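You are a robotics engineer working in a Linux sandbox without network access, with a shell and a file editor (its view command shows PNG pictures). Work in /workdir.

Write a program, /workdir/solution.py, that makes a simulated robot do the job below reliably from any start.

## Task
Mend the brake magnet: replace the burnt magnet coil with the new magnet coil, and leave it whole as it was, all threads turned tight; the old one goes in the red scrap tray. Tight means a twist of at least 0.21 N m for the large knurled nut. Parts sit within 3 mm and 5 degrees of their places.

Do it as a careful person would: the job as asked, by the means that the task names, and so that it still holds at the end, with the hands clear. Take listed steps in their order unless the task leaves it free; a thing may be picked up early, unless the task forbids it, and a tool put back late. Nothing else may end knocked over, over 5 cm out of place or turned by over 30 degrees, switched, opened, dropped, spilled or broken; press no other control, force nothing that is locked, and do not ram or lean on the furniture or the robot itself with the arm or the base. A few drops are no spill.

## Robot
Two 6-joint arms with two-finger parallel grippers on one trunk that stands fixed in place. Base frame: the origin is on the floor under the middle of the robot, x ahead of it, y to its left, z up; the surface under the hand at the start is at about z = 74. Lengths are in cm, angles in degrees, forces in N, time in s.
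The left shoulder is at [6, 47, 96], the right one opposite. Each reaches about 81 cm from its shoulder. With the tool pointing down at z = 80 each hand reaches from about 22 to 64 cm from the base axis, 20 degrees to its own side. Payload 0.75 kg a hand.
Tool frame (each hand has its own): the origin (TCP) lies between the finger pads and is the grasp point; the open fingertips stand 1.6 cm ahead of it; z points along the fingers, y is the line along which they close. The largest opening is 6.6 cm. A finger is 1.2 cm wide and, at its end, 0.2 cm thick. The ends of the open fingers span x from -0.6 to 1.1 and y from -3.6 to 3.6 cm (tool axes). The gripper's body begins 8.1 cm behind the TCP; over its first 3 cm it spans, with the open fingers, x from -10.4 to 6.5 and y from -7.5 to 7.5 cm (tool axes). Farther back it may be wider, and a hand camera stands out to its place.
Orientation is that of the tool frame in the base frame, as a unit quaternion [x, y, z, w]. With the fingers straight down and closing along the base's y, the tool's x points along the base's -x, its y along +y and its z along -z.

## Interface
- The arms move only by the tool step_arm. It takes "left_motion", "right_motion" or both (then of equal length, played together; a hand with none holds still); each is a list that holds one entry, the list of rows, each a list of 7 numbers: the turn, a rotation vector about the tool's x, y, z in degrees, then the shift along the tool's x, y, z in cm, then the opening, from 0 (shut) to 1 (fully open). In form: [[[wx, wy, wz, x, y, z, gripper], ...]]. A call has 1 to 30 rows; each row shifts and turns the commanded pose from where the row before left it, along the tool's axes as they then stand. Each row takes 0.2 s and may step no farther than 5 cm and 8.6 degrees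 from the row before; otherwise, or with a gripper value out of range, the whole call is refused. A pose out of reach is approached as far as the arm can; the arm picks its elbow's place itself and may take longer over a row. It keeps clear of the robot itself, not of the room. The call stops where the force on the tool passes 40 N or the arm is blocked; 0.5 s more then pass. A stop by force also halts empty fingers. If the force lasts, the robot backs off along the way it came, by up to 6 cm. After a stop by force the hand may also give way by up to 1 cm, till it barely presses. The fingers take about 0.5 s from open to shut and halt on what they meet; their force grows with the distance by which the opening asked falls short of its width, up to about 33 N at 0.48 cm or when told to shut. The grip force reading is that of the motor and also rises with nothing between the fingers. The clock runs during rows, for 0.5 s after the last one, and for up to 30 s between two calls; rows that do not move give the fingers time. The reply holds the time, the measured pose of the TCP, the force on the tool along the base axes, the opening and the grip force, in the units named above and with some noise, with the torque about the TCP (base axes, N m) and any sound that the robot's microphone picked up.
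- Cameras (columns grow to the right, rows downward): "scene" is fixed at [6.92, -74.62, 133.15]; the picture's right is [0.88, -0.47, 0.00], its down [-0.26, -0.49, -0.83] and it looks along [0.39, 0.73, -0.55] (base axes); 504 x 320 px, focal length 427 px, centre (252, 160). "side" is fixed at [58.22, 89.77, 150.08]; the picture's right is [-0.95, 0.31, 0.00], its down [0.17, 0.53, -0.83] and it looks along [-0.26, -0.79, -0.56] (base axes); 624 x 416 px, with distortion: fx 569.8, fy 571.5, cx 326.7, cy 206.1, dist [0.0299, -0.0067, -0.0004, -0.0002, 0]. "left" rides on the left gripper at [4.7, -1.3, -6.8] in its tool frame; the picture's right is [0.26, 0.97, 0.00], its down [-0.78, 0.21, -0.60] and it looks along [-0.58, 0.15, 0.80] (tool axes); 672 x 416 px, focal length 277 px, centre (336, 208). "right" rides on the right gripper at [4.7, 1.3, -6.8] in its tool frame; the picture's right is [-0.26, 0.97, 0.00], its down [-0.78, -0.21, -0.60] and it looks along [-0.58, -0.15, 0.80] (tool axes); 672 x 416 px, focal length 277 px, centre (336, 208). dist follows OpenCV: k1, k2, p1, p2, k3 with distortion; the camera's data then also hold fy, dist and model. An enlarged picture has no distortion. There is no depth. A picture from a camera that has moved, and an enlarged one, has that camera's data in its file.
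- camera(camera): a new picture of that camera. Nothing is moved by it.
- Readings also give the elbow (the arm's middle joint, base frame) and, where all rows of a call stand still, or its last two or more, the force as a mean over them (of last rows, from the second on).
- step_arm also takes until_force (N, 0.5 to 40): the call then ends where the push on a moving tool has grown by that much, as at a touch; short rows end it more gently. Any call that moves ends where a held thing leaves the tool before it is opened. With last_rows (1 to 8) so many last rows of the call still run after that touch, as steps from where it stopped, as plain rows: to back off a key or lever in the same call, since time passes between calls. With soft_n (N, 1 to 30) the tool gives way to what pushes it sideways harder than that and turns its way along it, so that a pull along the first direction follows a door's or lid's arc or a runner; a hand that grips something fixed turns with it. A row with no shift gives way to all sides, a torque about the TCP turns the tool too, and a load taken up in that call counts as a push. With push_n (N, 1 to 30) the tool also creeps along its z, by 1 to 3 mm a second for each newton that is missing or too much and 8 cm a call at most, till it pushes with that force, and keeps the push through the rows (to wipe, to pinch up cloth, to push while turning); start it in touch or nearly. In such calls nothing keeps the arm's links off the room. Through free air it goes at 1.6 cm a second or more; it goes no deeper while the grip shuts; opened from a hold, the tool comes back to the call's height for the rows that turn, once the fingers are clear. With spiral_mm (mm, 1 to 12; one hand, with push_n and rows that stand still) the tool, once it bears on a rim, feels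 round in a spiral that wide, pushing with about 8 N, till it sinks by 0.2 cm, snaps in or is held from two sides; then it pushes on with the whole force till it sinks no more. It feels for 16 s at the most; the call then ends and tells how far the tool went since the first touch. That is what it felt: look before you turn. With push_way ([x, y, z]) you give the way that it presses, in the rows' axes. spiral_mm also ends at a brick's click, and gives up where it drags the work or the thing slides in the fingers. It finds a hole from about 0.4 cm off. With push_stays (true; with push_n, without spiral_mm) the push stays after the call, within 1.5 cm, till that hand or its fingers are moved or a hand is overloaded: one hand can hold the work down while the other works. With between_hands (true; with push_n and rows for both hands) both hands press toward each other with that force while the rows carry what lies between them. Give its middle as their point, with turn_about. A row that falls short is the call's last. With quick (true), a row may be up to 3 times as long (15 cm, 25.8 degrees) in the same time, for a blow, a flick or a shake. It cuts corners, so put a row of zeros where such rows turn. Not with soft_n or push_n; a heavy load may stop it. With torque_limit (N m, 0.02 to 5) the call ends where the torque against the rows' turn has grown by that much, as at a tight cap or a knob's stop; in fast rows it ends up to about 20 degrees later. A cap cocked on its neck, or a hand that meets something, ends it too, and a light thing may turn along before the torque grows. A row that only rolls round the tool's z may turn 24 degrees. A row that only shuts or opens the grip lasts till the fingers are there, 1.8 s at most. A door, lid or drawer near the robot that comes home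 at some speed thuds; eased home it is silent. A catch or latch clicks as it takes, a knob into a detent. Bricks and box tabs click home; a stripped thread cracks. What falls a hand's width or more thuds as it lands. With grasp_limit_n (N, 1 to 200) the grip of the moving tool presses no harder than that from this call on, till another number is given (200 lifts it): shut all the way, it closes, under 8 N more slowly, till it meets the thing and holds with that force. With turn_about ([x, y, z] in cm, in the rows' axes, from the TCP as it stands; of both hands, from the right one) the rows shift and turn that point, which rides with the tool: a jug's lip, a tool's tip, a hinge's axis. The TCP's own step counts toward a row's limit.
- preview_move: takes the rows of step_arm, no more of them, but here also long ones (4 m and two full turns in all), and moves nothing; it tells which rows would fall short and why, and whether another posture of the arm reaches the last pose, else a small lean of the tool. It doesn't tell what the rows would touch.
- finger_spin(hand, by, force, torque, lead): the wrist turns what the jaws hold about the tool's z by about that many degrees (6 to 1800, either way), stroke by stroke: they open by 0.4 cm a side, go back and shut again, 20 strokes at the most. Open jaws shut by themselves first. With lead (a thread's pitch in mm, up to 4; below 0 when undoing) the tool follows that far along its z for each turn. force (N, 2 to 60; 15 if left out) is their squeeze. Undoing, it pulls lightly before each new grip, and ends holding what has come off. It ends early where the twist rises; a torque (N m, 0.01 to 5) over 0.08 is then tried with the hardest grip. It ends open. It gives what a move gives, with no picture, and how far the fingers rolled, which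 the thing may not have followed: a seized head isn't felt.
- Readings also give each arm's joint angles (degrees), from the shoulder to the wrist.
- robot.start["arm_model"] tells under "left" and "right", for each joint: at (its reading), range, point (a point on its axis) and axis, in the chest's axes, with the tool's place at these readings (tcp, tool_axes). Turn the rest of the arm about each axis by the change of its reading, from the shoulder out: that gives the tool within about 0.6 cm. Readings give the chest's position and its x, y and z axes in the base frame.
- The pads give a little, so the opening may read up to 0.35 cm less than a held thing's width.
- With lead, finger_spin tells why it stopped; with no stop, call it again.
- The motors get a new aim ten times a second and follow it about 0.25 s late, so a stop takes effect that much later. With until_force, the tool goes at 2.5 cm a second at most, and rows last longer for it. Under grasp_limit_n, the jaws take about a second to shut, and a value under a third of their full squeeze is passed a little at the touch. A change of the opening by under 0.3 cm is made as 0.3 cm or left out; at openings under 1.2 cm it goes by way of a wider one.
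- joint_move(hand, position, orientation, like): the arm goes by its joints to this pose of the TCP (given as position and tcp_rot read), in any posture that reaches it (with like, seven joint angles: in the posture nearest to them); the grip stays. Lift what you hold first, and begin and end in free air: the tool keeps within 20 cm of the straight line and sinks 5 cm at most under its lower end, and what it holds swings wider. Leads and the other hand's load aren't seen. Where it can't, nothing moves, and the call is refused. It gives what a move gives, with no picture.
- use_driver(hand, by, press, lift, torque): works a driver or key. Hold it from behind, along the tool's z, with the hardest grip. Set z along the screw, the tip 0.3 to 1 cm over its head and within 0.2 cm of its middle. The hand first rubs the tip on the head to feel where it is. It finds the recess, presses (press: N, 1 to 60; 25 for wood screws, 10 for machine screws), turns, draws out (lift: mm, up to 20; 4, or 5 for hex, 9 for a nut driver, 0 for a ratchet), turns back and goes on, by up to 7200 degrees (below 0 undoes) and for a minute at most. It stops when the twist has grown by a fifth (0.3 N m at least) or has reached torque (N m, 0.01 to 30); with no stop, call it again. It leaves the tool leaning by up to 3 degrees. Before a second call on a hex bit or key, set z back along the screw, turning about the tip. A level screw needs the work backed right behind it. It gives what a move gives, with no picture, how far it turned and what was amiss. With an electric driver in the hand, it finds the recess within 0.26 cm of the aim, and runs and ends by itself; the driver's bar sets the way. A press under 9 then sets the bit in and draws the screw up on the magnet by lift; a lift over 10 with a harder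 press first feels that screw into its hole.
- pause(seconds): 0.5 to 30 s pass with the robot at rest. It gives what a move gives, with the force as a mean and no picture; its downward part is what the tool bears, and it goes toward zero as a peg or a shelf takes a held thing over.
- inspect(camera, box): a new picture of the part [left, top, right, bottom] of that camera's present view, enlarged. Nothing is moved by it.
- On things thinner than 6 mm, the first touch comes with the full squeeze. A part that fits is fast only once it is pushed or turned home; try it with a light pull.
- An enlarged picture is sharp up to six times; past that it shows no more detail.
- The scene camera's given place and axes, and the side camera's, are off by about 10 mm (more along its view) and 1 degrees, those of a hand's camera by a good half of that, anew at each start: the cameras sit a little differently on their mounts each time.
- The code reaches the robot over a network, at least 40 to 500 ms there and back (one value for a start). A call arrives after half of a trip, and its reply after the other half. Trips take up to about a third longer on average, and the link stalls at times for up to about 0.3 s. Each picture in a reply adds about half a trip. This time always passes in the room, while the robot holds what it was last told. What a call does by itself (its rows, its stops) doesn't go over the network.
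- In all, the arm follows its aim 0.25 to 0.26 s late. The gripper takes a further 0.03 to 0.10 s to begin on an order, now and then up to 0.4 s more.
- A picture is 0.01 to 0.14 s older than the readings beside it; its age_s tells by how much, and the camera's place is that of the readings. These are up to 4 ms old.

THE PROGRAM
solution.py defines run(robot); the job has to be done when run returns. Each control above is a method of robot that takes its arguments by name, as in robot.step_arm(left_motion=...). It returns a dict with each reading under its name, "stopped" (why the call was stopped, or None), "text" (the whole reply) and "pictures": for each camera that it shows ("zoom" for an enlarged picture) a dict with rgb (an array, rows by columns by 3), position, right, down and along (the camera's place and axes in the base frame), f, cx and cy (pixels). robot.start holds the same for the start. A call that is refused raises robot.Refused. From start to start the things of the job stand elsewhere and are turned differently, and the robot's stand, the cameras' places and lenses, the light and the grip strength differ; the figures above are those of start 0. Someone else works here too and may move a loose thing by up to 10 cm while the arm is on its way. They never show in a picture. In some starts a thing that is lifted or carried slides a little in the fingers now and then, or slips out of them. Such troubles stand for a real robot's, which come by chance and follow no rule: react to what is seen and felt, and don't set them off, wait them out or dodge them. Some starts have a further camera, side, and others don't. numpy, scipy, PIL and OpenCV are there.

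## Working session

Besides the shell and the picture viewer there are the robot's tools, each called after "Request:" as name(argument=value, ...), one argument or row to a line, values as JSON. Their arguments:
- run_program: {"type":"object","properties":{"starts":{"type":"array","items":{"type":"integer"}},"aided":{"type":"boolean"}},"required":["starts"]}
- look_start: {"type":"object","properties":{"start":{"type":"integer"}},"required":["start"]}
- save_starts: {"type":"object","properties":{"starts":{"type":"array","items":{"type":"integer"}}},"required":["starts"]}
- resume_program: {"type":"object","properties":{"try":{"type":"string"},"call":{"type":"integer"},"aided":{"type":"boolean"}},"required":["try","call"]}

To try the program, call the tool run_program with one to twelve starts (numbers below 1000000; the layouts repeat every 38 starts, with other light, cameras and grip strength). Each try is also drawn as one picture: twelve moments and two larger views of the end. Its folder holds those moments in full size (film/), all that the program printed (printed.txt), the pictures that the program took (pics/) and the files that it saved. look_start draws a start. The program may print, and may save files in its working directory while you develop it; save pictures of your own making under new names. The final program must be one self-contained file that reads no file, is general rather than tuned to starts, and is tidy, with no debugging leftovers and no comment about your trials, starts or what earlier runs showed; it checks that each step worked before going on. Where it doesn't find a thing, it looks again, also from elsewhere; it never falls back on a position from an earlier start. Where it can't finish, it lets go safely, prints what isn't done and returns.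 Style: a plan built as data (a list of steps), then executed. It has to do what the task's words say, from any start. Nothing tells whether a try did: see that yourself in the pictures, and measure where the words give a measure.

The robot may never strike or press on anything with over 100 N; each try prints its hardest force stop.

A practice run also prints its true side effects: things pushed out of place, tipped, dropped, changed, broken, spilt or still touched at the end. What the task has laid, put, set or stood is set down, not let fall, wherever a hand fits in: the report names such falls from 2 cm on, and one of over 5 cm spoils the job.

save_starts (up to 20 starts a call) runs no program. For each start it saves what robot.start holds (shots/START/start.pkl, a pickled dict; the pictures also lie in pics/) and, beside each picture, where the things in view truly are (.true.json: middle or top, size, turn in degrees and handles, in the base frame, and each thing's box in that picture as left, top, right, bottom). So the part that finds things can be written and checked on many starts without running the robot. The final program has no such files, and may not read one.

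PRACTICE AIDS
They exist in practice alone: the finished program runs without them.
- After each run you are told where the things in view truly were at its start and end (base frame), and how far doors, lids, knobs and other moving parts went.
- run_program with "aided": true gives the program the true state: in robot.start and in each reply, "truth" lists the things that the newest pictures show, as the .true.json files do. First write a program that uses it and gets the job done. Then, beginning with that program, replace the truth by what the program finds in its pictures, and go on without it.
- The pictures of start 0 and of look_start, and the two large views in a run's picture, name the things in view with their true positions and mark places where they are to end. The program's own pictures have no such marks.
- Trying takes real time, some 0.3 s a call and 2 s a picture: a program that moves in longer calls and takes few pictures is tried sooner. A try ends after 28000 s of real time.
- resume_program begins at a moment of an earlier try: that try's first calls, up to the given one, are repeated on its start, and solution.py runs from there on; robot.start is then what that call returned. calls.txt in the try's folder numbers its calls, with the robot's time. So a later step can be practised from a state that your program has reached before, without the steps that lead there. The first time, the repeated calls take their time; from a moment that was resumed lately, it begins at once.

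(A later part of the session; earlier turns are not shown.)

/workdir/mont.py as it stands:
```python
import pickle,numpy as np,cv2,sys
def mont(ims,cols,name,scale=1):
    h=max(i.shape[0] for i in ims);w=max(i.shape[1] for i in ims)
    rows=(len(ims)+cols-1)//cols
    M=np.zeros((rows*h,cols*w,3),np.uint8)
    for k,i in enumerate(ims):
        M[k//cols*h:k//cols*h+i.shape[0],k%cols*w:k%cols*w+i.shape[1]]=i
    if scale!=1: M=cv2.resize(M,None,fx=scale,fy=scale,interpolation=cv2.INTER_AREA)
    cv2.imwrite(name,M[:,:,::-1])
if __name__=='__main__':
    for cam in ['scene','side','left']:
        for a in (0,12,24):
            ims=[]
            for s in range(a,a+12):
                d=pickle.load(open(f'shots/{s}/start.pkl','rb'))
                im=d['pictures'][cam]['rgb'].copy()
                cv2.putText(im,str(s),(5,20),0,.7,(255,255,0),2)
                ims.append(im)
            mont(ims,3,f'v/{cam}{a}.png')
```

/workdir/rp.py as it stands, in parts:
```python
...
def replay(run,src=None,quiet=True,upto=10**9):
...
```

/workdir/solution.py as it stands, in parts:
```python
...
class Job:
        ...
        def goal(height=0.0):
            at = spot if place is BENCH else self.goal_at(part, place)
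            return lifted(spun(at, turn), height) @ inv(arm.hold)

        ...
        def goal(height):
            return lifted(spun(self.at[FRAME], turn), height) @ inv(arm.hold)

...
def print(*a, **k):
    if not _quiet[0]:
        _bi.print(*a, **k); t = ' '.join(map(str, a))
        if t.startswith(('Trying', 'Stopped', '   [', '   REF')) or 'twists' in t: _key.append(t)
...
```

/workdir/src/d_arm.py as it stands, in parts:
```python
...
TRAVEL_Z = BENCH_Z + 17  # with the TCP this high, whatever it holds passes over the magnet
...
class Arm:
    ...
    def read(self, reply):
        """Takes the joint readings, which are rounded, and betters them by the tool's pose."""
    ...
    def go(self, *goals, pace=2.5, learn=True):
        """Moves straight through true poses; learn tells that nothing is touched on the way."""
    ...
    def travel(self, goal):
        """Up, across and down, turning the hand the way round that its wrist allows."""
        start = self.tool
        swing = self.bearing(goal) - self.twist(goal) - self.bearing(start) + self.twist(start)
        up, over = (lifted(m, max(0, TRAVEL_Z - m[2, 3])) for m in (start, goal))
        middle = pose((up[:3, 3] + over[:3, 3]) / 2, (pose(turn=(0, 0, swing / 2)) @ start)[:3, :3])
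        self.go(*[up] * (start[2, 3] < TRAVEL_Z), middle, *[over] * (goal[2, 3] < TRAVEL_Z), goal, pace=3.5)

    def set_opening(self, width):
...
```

```bash
cd /workdir && cat src/b_parts.py src/c_vision.py src/e_view.py
```

```text
# ---------------------------------------------------------------- shapes of the parts

class Box:
    def __init__(self, x, y, z):
        self.low, self.high = np.array([x, y, z], float).T

    def outline(self, eye):
        for k in range(3):
            for i in (self.low, self.high):
                for j in (self.low, self.high):
                    a = np.roll([self.low[k], i[(k + 1) % 3], j[(k + 2) % 3]], k)
                    yield line(a, a + np.eye(3)[k] * (self.high - self.low))

    def span(self, start, way):
        """Where rays enter and leave the body."""
        a, b = (self.low + 0.02 - start) / way, (self.high - 0.02 - start) / way
        return np.minimum(a, b).max(1), np.maximum(a, b).min(1)


class Cylinder:
    def __init__(self, radius, z, x=0.0):
        self.radius, self.z, self.centre = radius, z, np.array([x, 0.0])

    def outline(self, eye):
        for z in self.z:
            yield circle(self.centre, self.radius, z)
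        away = eye[:2] - self.centre
        if norm(away) > self.radius:
            for side in (-1, 1):
                angle = np.arctan2(away[1], away[0]) + side * np.arccos(self.radius / norm(away))
                foot = self.centre + self.radius * heading(angle)
                yield line([*foot, self.z[0]], [*foot, self.z[1]])

    def span(self, start, way):
        off = start[:, :2] - self.centre
        a, b = (way[:, :2] ** 2).sum(1), (off * way[:, :2]).sum(1)
        root = np.sqrt(b * b - a * ((off ** 2).sum(1) - (self.radius - 0.02) ** 2))
        ends = (np.add(self.z, (0.02, -0.02))[:, None] - start[:, 2]) / way[:, 2]
        return np.maximum((-b - root) / a, ends.min(0)), np.minimum((root - b) / a, ends.max(0))


class Marks:
    """Edges that hide nothing, such as the rim of a bore."""

    def __init__(self, *curves):
        self.curves = curves

    def outline(self, eye):
        return self.curves

    def span(self, start, way):
        return np.ones(len(start)), np.zeros(len(start))


def line(a, b, spacing=0.2):
    """Points along an edge, each with the edge's direction."""
    a, way = np.array(a, float), np.subtract(b, a)
    count = max(1, round(norm(way) / spacing))
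    points = a + np.outer(np.arange(count) + 0.5, way / count)
    return np.c_[points, np.tile(way / norm(way), (count, 1))]


def circle(centre, radius, z):
    count = int(20 + 16 * radius)
    c, s = heading(np.arange(count) * 2 * np.pi / count)
    return np.c_[centre[0] + radius * c, centre[1] + radius * s, z + 0 * c, -s, c, 0 * c]


def rim(radius, z, x=0.0):
    return Marks(circle((x, 0), radius, z))


def finger_edges(opening):
    """The outlines of both fingertips in the tool frame."""
    edges = (((-0.17, 0.01, 1.45), (-1.19, 0.30, -1.4)), ((0.90, 0.29, 1.38), (1.34, 1.25, -0.8)),
             ((0.0, 0.0, TIP), (0.73, 0.0, TIP)))
    return [Marks(*(line(*(np.add(ends, (0, opening / 2, 0)) * (1, side, 1)), spacing=0.1)
                    for ends in edges for side in (-1, 1)))]


# Points round one finger (y from its pad), and points round the whole open hand, in the tool frame.
FINGER_HULL = np.array([(-0.2, -0.08, 1.7), (0.95, -0.08, 1.7), (0.95, 0.3, 1.7), (1.6, 1.6, -1.4),
                        (2.4, 3.2, -3.0), (2.4, 0.4, -3.0), (-2.3, 0.5, -4.4), (0.0, 9.0, -3.0)])
HAND_HULL = np.array([(x, side * y, z) for side in (-1, 1) for x, y, z in (
    (0.4, 3.6, 1.6), (1.5, 4.9, -1.4), (-1.2, 4.9, -1.4), (2.4, 6.5, -3), (-2.3, 6.5, -4), (4, 2, -4.5),
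    (7, 2.5, -5.5), (6.5, 6, -8.1), (0, 7.5, -8.1), (-6, 6, -8.1), (-10.4, 3, -8.1))])


# ---------------------------------------------------------------- the things of the job

@dataclass(frozen=True, eq=False)
class Part:
    """Its origin lies at its underside, on the stud's axis; x points to the dowel pin."""
    name: str
    shapes: list
    colour: tuple  # mean and spread of log(R/G), log(B/G), log(G), counted from the bench's colour
    face: tuple  # inner radius, outer radius and height of a ring on top that shows the colour
    discs: tuple  # (x, radius, height) of upright cylinders that take up its room
    round: bool = False
    seat: float = 0.0  # its height on the frame
    width: float = 0.0  # between the fingers
    weight: float = 0.0  # N
    touch: tuple = ()  # a point of the part, and the point of the tool that is brought to it
    play: tuple = (0,)  # degrees by which the hand may be turned from the frame's x when it sits there


ANY_TURN = tuple(range(0, 360, 15))
STUD_TOP, PITCH, TRAY_FLOOR = 9.5, 0.15, 0.4
BENCH_COLOUR = ((0, 0, 0), (0.11, 0.08, 0.6))

FRAME = Part("magnet frame",
             [Box((-5.5, 5.5), (-6.47, 6.47), (0, 2.2)), Box((3.45, 4.85), (-2.25, 2.25), (2.2, 7.35)),
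              Cylinder(0.9, (2.2, 7.05)), Cylinder(0.5, (7.38, 9.42))],
             ((0.09, -0.13, -0.1), (0.08, 0.06, 0.5)), (0, 5.4, 2.2), ((0, 8.5, 2.2), (0, 2.6, 10.5), (4.1, 2.5, 8.4)))
TRAY = Part("scrap tray", [Box((-6.5, 6.5), (-7.5, 7.5), (0, 3))],
            ((1.03, -0.27, -0.3), (0.3, 0.25, 0.7)), (0, 6.5, 1.5), ((0, 9.0, 3.0),))
NUT = Part("knurled nut", [Cylinder(0.94, (0, 0.87)), Cylinder(1.57, (0.87, 2.01)), rim(0.5, 2.01)],
           ((0.46, -1.15, 0.2), (0.25, 0.4, 0.8)), (0.5, 1.57, 2.01), ((0, 1.6, 2.0),),
           round=True, seat=8.41, width=3.05, weight=0.8, touch=((0, 0, 2.1), (0, 0, 0)), play=ANY_TURN)
PLATE = Part("yoke plate", [Box((-2.19, 5.29), (-2, 2), (0, 1.03)), rim(0.54, 1.03), rim(0.32, 1.03, x=4.1)],
             ((0.25, -0.26, 0.05), (0.12, 0.12, 0.45)), (0.54, 2.0, 1.03), ((1.55, 4.2, 1.0),),
             seat=7.38, width=3.95, weight=2.4, touch=((0.8, 0, 0.28), (0.6, 0, TIP)))
NEW_COIL = Part("new coil", [Cylinder(2.59, (0, 0.3)), Cylinder(2.42, (0.3, 4.72)), Cylinder(2.59, (4.72, 5.02)),
                             rim(1.01, 5.02)],
                ((0.23, -0.28, 0.8), (0.18, 0.18, 0.35)), (1.01, 2.59, 5.02), ((0, 2.6, 5.0),),
                round=True, seat=2.2, width=5.0, weight=5.0, touch=((0, 0, 4.3), (0, 0, 0)), play=(-25, 0, 25, 155, 180, 205))
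BURNT_COIL = replace(NEW_COIL, name="burnt coil", colour=((0.36, -0.34, -0.6), (0.16, 0.16, 0.5)))


# ---------------------------------------------------------------- fitting shapes to a picture

class Picture:
    """A pinhole picture. Poses of things are given in its camera's frame."""

    def __init__(self, data):
        self.rgb, self.f = np.asarray(data["rgb"]), data["f"]
        self.centre = np.array([data["cx"], data["cy"]]) - 0.5
        self.size = np.array(self.rgb.shape[1::-1])
        self.camera = axes_pose(data["position"], [data[k] for k in ("right", "down", "along")])
        self.covered = np.zeros(self.rgb.shape[:2], np.uint8)
        self.log = cv2.GaussianBlur(np.log(self.rgb.astype(np.float32) + 25), (0, 0), 0.9)
        self.edge_maps = {}

    def project(self, points):
        return points[..., :2] / np.maximum(points[..., 2:], 0.3) * self.f + self.centre

    def shows(self, pixels, margin=4):
        inside = ((pixels > margin) & (pixels < self.size - 1 - margin)).all(-1)
        column, row = np.clip(pixels, 0, self.size - 1).astype(int).T
        return inside & (self.covered[row, column] == 0)

    def cover(self, points):
        hull = cv2.convexHull(self.project(points).round().astype(np.int32))
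        cv2.fillConvexPoly(self.covered, hull, 1)

    def colours(self, pixels):
        """log(R/G), log(B/G) and log(G) at some pixels."""
        column, row = np.clip(pixels + 0.5, 0, self.size - 1).astype(int).T
        return np.log(np.exp(self.log[row, column]) - 20) @ np.array([[1, 0, 0], [-1, -1, 1], [0, 1, 0]])

    def edge_map(self, blur):
        """For eight directions, how surely an edge that faces that way passes each pixel."""
        if not self.edge_maps:
            gx, gy = (weighted(cv2.Sobel(self.log, -1, i, 1 - i, scale=1 / 8)) for i in (1, 0))
            xx, xy, yy = (cv2.blur((a * b).sum(2), (3, 3)) for a, b in ((gx, gx), (gx, gy), (gy, gy)))
            maps = []
            for c, s in heading(np.arange(8) * np.pi / 8).T.tolist():
                across = np.sqrt(np.maximum(c * c * xx + 2 * c * s * xy + s * s * yy, 0))
                along = np.sqrt(np.maximum(xx + yy - across ** 2, 0))
                excess = np.maximum(across - 2 * along, 0)
                maps.append(excess / (excess + 0.012))
            self.edge_maps[0] = np.array(maps)
        if blur not in self.edge_maps:
            self.edge_maps[blur] = np.array([cv2.GaussianBlur(m, (0, 0), blur) for m in self.edge_maps[0]])
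        return self.edge_maps[blur]

    def nearest_edges(self, pixels, normals, reach):
        """Offset along each normal to the nearest clear edge, and how clear that edge is."""
        steps = np.arange(-reach - 1, reach + 2)
        profile = 0
        for shift in range(-2, 3):
            start = pixels + shift * normals[:, ::-1] * (-1, 1)
            grid = (start[:, None] + steps[:, None] * normals[:, None]).astype(np.float32)
            profile = profile + cv2.remap(self.log, grid, None, cv2.INTER_LINEAR,
                                          borderMode=cv2.BORDER_REPLICATE) / 5
        slope = norm(weighted((profile[:, 2:] - profile[:, :-2]) / 2), axis=2)
        before, at, after = slope[:, :-2], slope[:, 1:-1], slope[:, 2:]
        steps = steps[2:-2]
        merit = ((at >= before) & (at > after)) * np.minimum(at, 0.05) * np.exp(-1.4 * (steps / reach) ** 2)
        best = np.arange(len(pixels)), merit.argmax(1)
        fine = (before - after)[best] / np.minimum(2 * (before - 2 * at + after)[best], -1e-9)
        clarity = (merit[best] > 0) * np.clip((at[best] - 0.007) / 0.02, 0, 1)
        return steps[best[1]] + np.clip(fine, -0.5, 0.5), clarity


def weighted(gradient):
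    """Colour steps count for more than steps in brightness, which shadows make too."""
    return gradient - 0.42 * gradient.mean(-1, keepdims=True)


def visible_edges(picture, place, bodies, others=()):
    """Edge points in view: (points, pixels, normals).

    bodies are (shapes, pose) in the frame that place takes to the camera's; others are
    (shapes, pose) in the camera's frame and only hide things.
    """
    edges = []
    for shapes, at in bodies:
        eye = inv(place @ at)[:3, 3]
        own = np.vstack([curve for shape in shapes for curve in shape.outline(eye)])
        edges.append(np.c_[moved(at, own[:, :3]), own[:, 3:] @ at[:3, :3].T])
    points, ways = np.hsplit(np.vstack(edges), 2)
    seen = moved(place, points)
    pixels = picture.project(seen)
    along = picture.project(moved(place, points + 0.01 * ways)) - pixels
    length = norm(along, axis=1)
    keep = (seen[:, 2] > 1) & picture.shows(pixels) & (length * seen[:, 2] > 0.003 * picture.f)
    with np.errstate(all="ignore"):
        for shapes, at in [(shapes, place @ at) for shapes, at in bodies] + list(others):
            start = moved(inv(at), seen)
            for shape in shapes:
                enter, leave = shape.span(start, inv(at)[:3, 3] - start)
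                keep &= ~((enter < leave) & (leave > 0) & (enter < 1))
    return points[keep], pixels[keep], along[keep, ::-1] * (-1, 1) / length[keep, None]


class Fit:
    """Fits the pose place(x) of some bodies to a picture, x being normal with a given spread."""

    def __init__(self, picture, place, covariance, bodies, others=()):
        self.picture, self.place, self.bodies, self.others = picture, place, bodies, others
        self.root = np.linalg.cholesky(covariance)
        self.count = len(covariance)
        self.x, self.covariance, self.match, self.points = np.zeros(self.count), covariance, 0.0, 0

    def linearise(self, z):
        points, pixels, normals = visible_edges(self.picture, self.place(self.root @ z), self.bodies, self.others)
        nudged = [self.picture.project(moved(self.place(self.root @ (z + step)), points))
                  for step in 1e-3 * np.eye(self.count)]
        return pixels, normals, np.stack([(p - pixels) / 1e-3 for p in nudged], -1)

    def guesses(self):
        """Rough fits, the best first, from an annealed random search: (score, z)."""
        pixels, normals, motion = self.linearise(np.zeros(self.count))
        if len(pixels) < 20:
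            return []
        pixels, normals, motion = (a[::len(pixels) // 150 + 1] for a in (pixels, normals, motion))
        facing = np.round(np.arctan2(normals[:, 1], normals[:, 0]) * 8 / np.pi).astype(int) % 8
        flat = motion.reshape(-1, self.count)
        random = np.random.default_rng(0)
        z = random.normal(size=(3000, self.count))
        for blur in (5, 5, 2.5, 2.5, 1, 1):
            at = np.clip(pixels + (z @ flat.T).reshape(len(z), -1, 2) + 0.5, 0, self.picture.size - 1).astype(int)
            score = self.picture.edge_map(blur)[facing, at[..., 1], at[..., 0]].mean(1) - 0.002 * (z * z).sum(1)
            order = np.argsort(-score)[:30]
            best = list(zip(score[order], z[order]))
            spread = np.linalg.cholesky(inv(flat.T @ flat / len(pixels) / blur ** 2 + 4 * np.eye(self.count)))
            z = np.vstack([z[order], np.repeat(z[order], 30, 0) + random.normal(size=(900, self.count)) @ spread.T * 0.6])
        return best

    def refine(self, z):
        for reach in (6, 4, 3, 3):
            pixels, normals, motion = self.linearise(z)
            if len(pixels) < 20:
                return
            slope = np.einsum("nc,nck->nk", normals, motion)
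            offset, clarity = self.picture.nearest_edges(pixels, normals, reach)
            step = np.zeros(self.count)
            for width in np.geomspace(reach / 2, 0.8, 5):
                weight = clarity / (1 + ((slope @ step - offset) / width) ** 2) ** 2 / 2
                information = slope.T @ (weight[:, None] * slope) + np.eye(self.count)
                step = np.linalg.solve(information, slope.T @ (weight * offset) - z)
            z = z + step
        match = np.mean(clarity * (abs(slope @ step - offset) < 0.9))
        if match > self.match:
            self.x, self.match, self.points = self.root @ z, match, len(pixels)
            self.covariance = self.root @ inv(information) @ self.root.T

    def solve(self):
        for _, z in self.guesses()[:30:15] + [(0, np.zeros(self.count))]:
            self.refine(z)
        return self


# ---------------------------------------------------------------- finding things on the bench

CELL = 0.5
GRID = np.stack(np.mgrid[8:80:CELL, -60:60:CELL], -1)


class View:
    """A hand camera's picture, with the arm's posture at the time."""

    def __init__(self, arm, picture):
        self.arm, self.picture, self.joints = arm, picture, arm.joints
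        self.hiding = [(arm.held.shapes, inv(arm.mount) @ arm.hold)] if arm.held else []
        if arm.bench_colour is None:
            pixels, shown = self.level(0)
            colours = picture.colours(pixels[shown & (abs(GRID - (40, 0)) < (14, 45)).all(-1).ravel()])
            blueness = colours[:, 1] - colours[:, 0]
            arm.bench_colour = np.median(colours[blueness > np.percentile(blueness, 90) - 0.15], 0)

    def camera(self, change=0):
        return self.arm.forward(self.joints + self.arm.offsets + change) @ self.arm.mount

    def level(self, height):
        """The pixels of the grid's cells at a height over the bench, and which of them are in view."""
        cells = GRID.reshape(-1, 2)
        points = moved(inv(self.camera()), np.c_[cells, np.full(len(cells), BENCH_Z + height)])
        pixels = self.picture.project(points)
        return pixels, self.picture.shows(pixels) & (points[:, 2] > 1)

    def likeness(self, pixels, colour):
        off = (self.picture.colours(pixels) - self.arm.bench_colour - colour[0]) / colour[1]
        return np.exp(-(off ** 2).sum(1) / 2)

    def from_above(self, colour, height=0.0):
        """A map of where a colour shows, were it at that height."""
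        pixels, shown = self.level(height)
        return (shown * self.likeness(pixels, colour)).reshape(GRID.shape[:2])

    def candidates(self, part, lift):
        """Places where a ring of the part's colour and size shows: (score, x and y)."""
        inner, outer, height = part.face
        likeness = self.from_above(part.colour, lift + height)
        distance = np.hypot(*np.mgrid[-8:8.1:CELL, -8:8.1:CELL])
        rings = [(distance >= a) & (distance < b) for a, b in ((0, 0.7 * inner), (inner, outer), (outer + 0.4, outer + 1.5))]
        bore, face, around = (cv2.filter2D(likeness, -1, ring / max(ring.sum(), 1)) for ring in rings)
        score = face * (1 - 0.8 * bore) * (1 - 0.6 * around)
        peaks = (score == ndimage.maximum_filter(score, int(3 * outer / CELL))) & (score > 0.15)
        return zip(score[peaks], GRID[peaks])

    def fit_standing(self, stack, near, spread):
        """Fits parts that stand on each other near a pose, and the arm's offsets with them.

        stack lists (part, height); spread is that of the place and of the yaw.
        """
        def where(x):
            return spun(upright(*(near[:2, 3] + x[6:8]), near[2, 3], yaw_of(near)), x[8])

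        covariance = np.diag(np.r_[[0.06 * DEG] * 3, [0.15 * DEG] * 3, spread[0], spread[0], spread[1], 0.04] ** 2)
        covariance[:6, :6] += self.arm.offsets_covariance
        fit = Fit(self.picture, lambda x: inv(self.camera(x[:6])) @ lifted(where(x), x[9]), covariance,
                  [(part.shapes, pose((0, 0, lift))) for part, lift in stack], self.hiding).solve()
        fit.pose = where(fit.x)
        fit.merit = fit.match * (fit.points > 40 and self.shows_colour(*stack[-1], fit.place(fit.x)))
        return fit

    def fit_loose(self, part, near, spread, others=()):
        """Fits all of a part's pose near one in the camera's frame; spread is along and about its axes."""
        fit = Fit(self.picture, lambda x: near @ pose(x[:3], x[3:]), np.diag(np.square(spread)),
                  [(part.shapes, np.eye(4))], others).solve()
        fit.pose = fit.place(fit.x)
        fit.merit = fit.match * (fit.points > 30 and self.shows_colour(part, 0, fit.pose, others))
        return fit

    def shows_colour(self, part, lift, place, others=None):
        inner, outer, height = part.face
        ring = [([rim(0.35 * inner + 0.65 * outer, lift + height)], np.eye(4))]
        pixels = visible_edges(self.picture, place, ring, self.hiding if others is None else others)[1]
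        return len(pixels) < 8 or np.percentile(self.likeness(pixels, part.colour), 65) > 0.15

    def search(self, stack, place):
        """The best fit of a stack of parts near a place, however it is turned."""
        yaws = [0] if stack[0][0].round else np.arange(12) * np.pi / 6
        return max((self.fit_standing(stack, upright(*place, BENCH_Z, yaw), (1.5, 10 * DEG)) for yaw in yaws),
                   key=lambda fit: fit.merit)

    def adopt(self, fit):
        """Takes over the arm's offsets from a fit of standing parts; returns their pose."""
        self.arm.offsets, self.arm.offsets_covariance = self.arm.offsets + fit.x[:6], fit.covariance[:6, :6]
        return fit.pose


SURE, LIKELY = 0.55, 0.4  # shares of a part's edges that must be found: anywhere, or where it is expected


class Bench:
    """What room there is on the bench, from views that show its bare top."""

    def __init__(self, views, known):
        bare = np.max([view.from_above(BENCH_COLOUR) for view in views], 0) > 0.3
        patches, _ = ndimage.label(ndimage.binary_opening(ndimage.binary_closing(bare), iterations=2))
        sizes = np.bincount(patches.ravel())
        bare = (patches > 0) & (sizes[patches] > sizes[1:].max() / 5)
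        top = np.zeros(bare.shape, np.uint8)
        cv2.fillConvexPoly(top, cv2.convexHull(cv2.findNonZero(bare.astype(np.uint8))), 1)
        self.inset = ndimage.distance_transform_edt(np.pad(top, 1), CELL)[1:-1, 1:-1]
        for x, y, radius, _ in known:
            bare |= norm(GRID - (x, y), axis=-1) < radius + 1.5
        # Whatever else hides the top is taken to rise steeply from its outline.
        depth = ndimage.distance_transform_edt(~bare, CELL)
        hidden = (~bare & (self.inset > 2))[::2, ::2]
        self.clutter = np.c_[GRID[::2, ::2][hidden], np.full(hidden.sum(), 0.5), 2 + 2.7 * depth[::2, ::2][hidden]]

    def room(self, tool, known):
        """The least gap between the open hand and anything on the bench."""
        x, y, radius, height = np.vstack([self.clutter, known]).T
        px, py, pz = moved(tool, HAND_HULL).T[:, :, None]
        return np.maximum(np.hypot(px - x, py - y) - radius, pz - BENCH_Z - height).min()

    def free_spot(self, known, shoulders, near):
        """A roomy place on the bench within reach from the shoulders."""
        cells, inset = GRID[::2, ::2].reshape(-1, 2), self.inset[::2, ::2].ravel()
        usable = (inset > 5.5) & (norm(cells, axis=1) > 26)
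        cells, inset = cells[usable], inset[usable]
        x, y, radius, height = np.vstack([self.clutter, known]).T
        gap = (np.hypot(cells[:, :1] - x, cells[:, 1:] - y) - radius - np.clip(height - 3, 0, 6) / 2).min(1)
        score = np.minimum(gap, 9) + np.minimum(gap, 4) + 0.4 * np.minimum(inset, 9) - 0.05 * norm(cells - near, axis=1)
        for shoulder in shoulders:
            distance = norm(cells - shoulder[:2], axis=1)
            score -= 0.4 * np.maximum(distance - 56, 0) + 5 * np.maximum(distance - 65, 0) + np.maximum(30 - distance, 0)
        score[gap < 3.5] = -np.inf
        if score.max(initial=-np.inf) == -np.inf:
            raise Trouble("there is no free place on the bench")
        return upright(*cells[score.argmax()], BENCH_Z)
```

```bash
cd /workdir && cat src/y_dev.py; cat build.sh; cat rp.py; cat lib.py; ls; ls runs 2>/dev/null | tail -30
```

```text
# ---------------------------------------------------------------- dev wrapper
import pickle as _pickle, traceback as _tb, builtins as _bi
np.set_printoptions(precision=2, suppress=True, linewidth=200, sign=' ')
RESUME = globals().get('RESUME')
_quiet = [False]; _key = []
def print(*a, **k):
    if not _quiet[0]:
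        _bi.print(*a, **k); t = ' '.join(map(str, a))
        if t.startswith(('Trying', 'Stopped', '   [', '   REF')) or 'twists' in t: _key.append(t)
class _Logger:
    def __init__(s, robot):
        s._r = robot; s.Refused = robot.Refused; s.old = []
        s.start = robot.start
        if RESUME:
            s.old = _pickle.load(open(f'/workdir/runs/{RESUME[0]}/log.pkl', 'rb'))[:RESUME[1] + 1]; s.start = s.old[0][2]; _quiet[0] = True
        s.log = [('start', {}, s.start)]; s.truth = {t['name']: t for t in s.start.get('truth', [])}
    def __getattr__(s, name):
        def call(**k):
            if len(s.log) < len(s.old):
                n, _, r = s.old[len(s.log)]
                assert n == name, f'replay diverged at {len(s.log)}: {n} vs {name}'
                s.log.append(s.old[len(s.log)]); s.truth.update({t['name']: t for t in r.get('truth', [])})
                _quiet[0] = len(s.log) < len(s.old)
                if 'refused' in r: raise s.Refused(r['refused'])
                return r
            try: r = getattr(s._r, name)(**k)
            except s.Refused as e:
                s.log.append((name, k, {'refused': str(e)})); print('   REFUSED', name, e); raise
            s.log.append((name, k, r)); s.truth.update({t['name']: t for t in r.get('truth', [])})
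            extra = [l for l in r.get('text', '').split('\n') if not l.startswith(('time:', 'stops so far', 'left_', 'right_', 'chest', 'left joints', 'right joints', 'taken')) and 'it has an f' not in l]
            if extra or r.get('stopped'): print(f'   [{len(s.log)-1} {name} t={r.get("time")}]', (r.get('stopped') or '')[:90], [e[:150] for e in extra if e != r.get('stopped')])
            return r
        return call
_L = [None]
_NAMES = {'magnet frame': 'brake magnet frame', 'scrap tray': 'red scrap tray', 'knurled nut': 'large knurled nut', 'yoke plate': 'yoke plate', 'new coil': 'new magnet coil', 'burnt coil': 'burnt magnet coil'}
def _now():
    lg = _L[0]; return f'{len(lg.log)-1}@{next((e[2]["time"] for e in lg.log[::-1] if "time" in e[2]), 0):.0f}'
def _hook(cls, name, text):
    f = getattr(cls, name, None)
    if f is None: return
    def g(*a, **k):
        try: r = f(*a, **k)
        except Trouble as e:
            if not getattr(e, 'said', 0): e.said = 1; print(_now(), '!!', name, e)
            raise
        t = text(r, *a)
        if t: print(_now(), name, t)
        return r
    setattr(cls, name, g)
def _rel(j, a):
    if not a.held: return ''
    m = inv(j.at[FRAME]) @ a.tool @ a.hold
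    return f'rel {m[:3,3]} tilt {tilt_of(m)/DEG:.1f} yaw {yaw_of(m)/DEG:.1f}'
def _true(p):
    t = _L[0].truth.get(_NAMES[p.name]); return f'T{t["centre"]} {t["yaw"]} {t["tilt"]}' if t else ''
if 'Job' in globals():
    _fit = [None]
    _solve = Fit.solve
    def _s(f): _fit[0] = f; return _solve(f)
    Fit.solve = _s
    _m = lambda: f'm{_fit[0].match:.2f}/{getattr(_fit[0], "merit", -1):.2f}/{_fit[0].points}'
    _hook(Job, 'confirm', lambda r, j, v, b, *a: f'{b.name} {v.arm.name[0]} {int(r)} {_m()} {j.at[b][:2,3]} {yaw_of(j.at[b])/DEG:.1f} {_true(b)}' if j.bench or not r else '')
    _hook(Job, 'spot', lambda r, j, v, b: f'{b.name} {r} ' + (f'{j.at[b][:2,3]} {yaw_of(j.at[b])/DEG:.1f} {_true(b)}' if r else ''))
    _hook(Job, 'check_hold', lambda r, j, v: v.arm.held and f'{_m()} {v.arm.hold[:3,3]} {_fit[0].x[:3]} {_fit[0].x[3:]/DEG} {_rel(j, v.arm)} {_true(v.arm.held)}')
    _hook(Job, 'plan', lambda r, j, p, pl: f'===== {p.name} > {getattr(r[3], "name", r[3])} {r[0].name} lean {180-tilt_of(r[1])/DEG:.0f} turn {r[2]/DEG:.0f} {"" if r[4] is None else r[4][:2,3]}')
    _hook(Job, 'lower', lambda r, j, a, g, *x: f'{r} to {(g@a.hold)[2,3]-74:.2f} {_rel(j, a)}')
    _hook(Job, 'check_seat', lambda r, j, a, p: f'{_m()} {_fit[0].x[:3]} {_fit[0].x[3:]/DEG} {_true(p)}')
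    _hook(Job, 'screw_on', lambda r, j, a, g: f'{r} twists ' + str(np.array([-e[2][a.name + '_ft_torque'][2] for e in _L[0].log[-13::2] if a.name + '_ft_torque' in e[2]])))
    _hook(Job, 'comes_off', lambda r, j, a: f'{r} z {a.tool[2,3]:.2f}')
    _hook(Arm, 'settle', lambda r, a, g, w, *x: f'{w} miss {r}' if w <= .05 or norm(r[:2]) > w or abs(r[2]) > w + .08 else '')
_run = run
def run(robot):
    lg = _L[0] = _Logger(robot)
    try: _run(lg)
    except Exception: _bi.print(_tb.format_exc()); _key.append('CRASH ' + _tb.format_exc()[-180:])
    finally:
        _pickle.dump(lg.log, open('log.pkl', 'wb'))
        _bi.print(' ' * 1200)
        for l in _key[-6:]: _bi.print(l[:200])
#!/bin/bash
cd /workdir
case "$1" in
 final) cat src/[a-h]_*.py > solution.py;;
 dev) cat src/[a-h]_*.py src/y_dev.py > solution.py;;
 *) cat src/[a-h]_*.py "$1" src/y_dev.py > solution.py;;
esac
python3 -m py_compile solution.py
"""offline replay: ns=replay(run[,src]) runs the run's solution (or src) against its log; ns['LOOKS'] = (index, arm copy, picture); ns['FITS'] = (index, fit)"""
import pickle,glob,copy,sys,numpy as np,cv2
from mont import mont
class End(BaseException): pass
def folder(run): return run if run.startswith('runs') else sorted(glob.glob(f'/workdir/runs/*{run}'))[-1]
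def replay(run,src=None,quiet=True,upto=10**9):
    d=folder(run);log=pickle.load(open(d+'/log.pkl','rb'))[:upto+1]
    code=src or open(d+'/solution.py').read()
    code=code.split('# ---------------------------------------------------------------- dev wrapper')[0]
    ns={'__name__':'sol'}
    if quiet: ns['print']=lambda *a,**k:None
    exec(compile(code,'sol','exec'),ns)
    class R:
        class Refused(Exception): pass
        def __init__(s): s.start=log[0][2];s.i=0;s.truth={t['name']:t for t in s.start.get('truth',[])}
        def __getattr__(s,name):
            def call(**k):
                s.i+=1
                if s.i>=len(log): raise End()
                n,_,r=log[s.i]
                if n!=name: print('diverged at',s.i,n,name);raise End()
                s.truth.update({t['name']:t for t in r.get('truth',[])})
                if 'refused' in r: raise s.Refused(r['refused'])
                return r
            return call
    r=R();ns['LOOKS']=[];ns['FITS']=[];ns['LOG']=log;ns['ROBOT']=r
    look=ns['Arm'].look
    def look2(a,*x,**k):
        p=look(a,*x,**k);ns['LOOKS'].append((r.i,copy.copy(a),p));return p
    ns['Arm'].look=look2
    solve=ns['Fit'].solve
    def solve2(f,*x,**k):
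        o=solve(f,*x,**k);f.picture.edge_maps={};ns['FITS'].append((r.i,f));return o
    ns['Fit'].solve=solve2
    try: ns['run'](r)
    except End: pass
    return ns
def draw(ns,p,place,bodies,others=(),scale=1,text='',im=None,col=(0,255,0)):
    if im is None: im=cv2.resize(p.rgb,None,fx=scale,fy=scale,interpolation=cv2.INTER_CUBIC)
    _,px,_=ns['visible_edges'](p,place,bodies,others)
    for u in px: cv2.circle(im,tuple(np.round(((u+.5)*scale-.5)*8).astype(int).tolist()),6,col,-1,cv2.LINE_AA,3)
    cv2.putText(im,text,(4,20),0,.7,(255,255,0),2);return im
def drawfit(ns,i,f,scale=1): return draw(ns,f.picture,f.place(f.x),f.bodies,f.others,scale,f'{i} m{f.match:.2f} n{f.points}')
if __name__=='__main__':
    a=sys.argv;lo,hi=(int(a[2]),int(a[3])) if len(a)>3 else (1,10**9)
    ns=replay(a[1],upto=hi+1)
    best={}
    for i,f in ns['FITS']:
        if lo<=i<=hi: best.setdefault(i,[]).append(f)
    ims=[]
    for i,fs in best.items():
        im=None;groups={}
        for f in fs:
            k=(id(f.picture),tuple(id(b[0]) for b in f.bodies))
            if k not in groups or f.match>groups[k].match: groups[k]=f
        pics={}
        for f,col in zip(groups.values(),[(0,255,0),(255,0,255),(0,255,255),(255,128,0)]*5): pics[id(f.picture)]=draw(ns,f.picture,f.place(f.x),f.bodies,f.others,1,'',pics.get(id(f.picture)),col)
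        for k,im in pics.items():
            cv2.putText(im,f'{i} '+' '.join(f'{f.match:.2f}/{f.points}' for f in groups.values() if id(f.picture)==k),(4,20),0,.7,(255,255,0),2);ims.append(im)
    print(list(best));n=len(ims);cols=2 if n<=4 else 3 if n<=12 else 4
    mont(ims[:24],cols,'v/a.png',1 if n<=4 else .8 if n<=9 else .6)
import pickle,time,types,glob,sys,json
exec(''.join(open(f).read() for f in sorted(glob.glob('/workdir/src/[a-h]_*.py'))))
np.set_printoptions(precision=2,suppress=True,linewidth=220,sign=' ',floatmode='fixed')
def load(run):
    if not run.startswith('runs'): run=sorted(glob.glob(f'/workdir/runs/*{run}'))[-1]
    return pickle.load(open(run+'/log.pkl','rb'))
__pycache__
build.sh
d1.pkl
d11.pkl
d2.pkl
d4.pkl
d9.pkl
e0.py
e1.py
e2.py
e3.py
e4.py
e5.py
exlib.py
exp
fit0.py
jl.py
kin.py
lib.py
m2.py
mont.py
ov.py
pics
pr.sh
rec_017_start3.pkl
rec_018_start0.pkl
rp.py
runs
shots
solution.py
src
start0
t1.py
t10.py
t11.py
t12.py
t13.py
t14.py
t2.py
t22.py
t23.py
t3.py
t4.py
t5.py
t6.py
t7.py
t8.py
t9.py
tab.py
v
011_start18
011_start2
011_start25
011_start34
011_start35
011_start36
011_start6
011_start9
012_start3
012_start35
013_start35
014_start3
014_start35
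015_start35
016_start35
017_start3
017_start35
018_start0
018_start35
018_start6
018_start9
019_start9
020_start9
021_start35
022_start11
022_start17
022_start18
022_start25
022_start34
022_start6
```

```bash
cd /workdir && python3 - <<'E'
p='src/d_arm.py';s=open(p).read()
old="""        self.go(*[up] * (start[2, 3] < TRAVEL_Z), middle, *[over] * (goal[2, 3] < TRAVEL_Z), goal, pace=3.5)
"""
new="""        way = [middle, over, goal] if goal[2, 3] < TRAVEL_Z else [middle, goal]
        self.go(*([up] + way if start[2, 3] < TRAVEL_Z else way), pace=3.5)
"""
assert old in s
open(p,'w').write(s.replace(old,new))
E
./build.sh dev; python3 - <<'E'
import sys;sys.path.insert(0,'/workdir')
import rp,time
t=time.time()
ns=rp.replay('018_start0',src=open('/workdir/solution.py').read(),quiet=False)
print(ns['ROBOT'].i,time.time()-t)
E
```

```text
Done: look over the bench
Trying again, because the nut is not in the fingers
diverged at 36 step_arm camera
36 39.06487989425659
```

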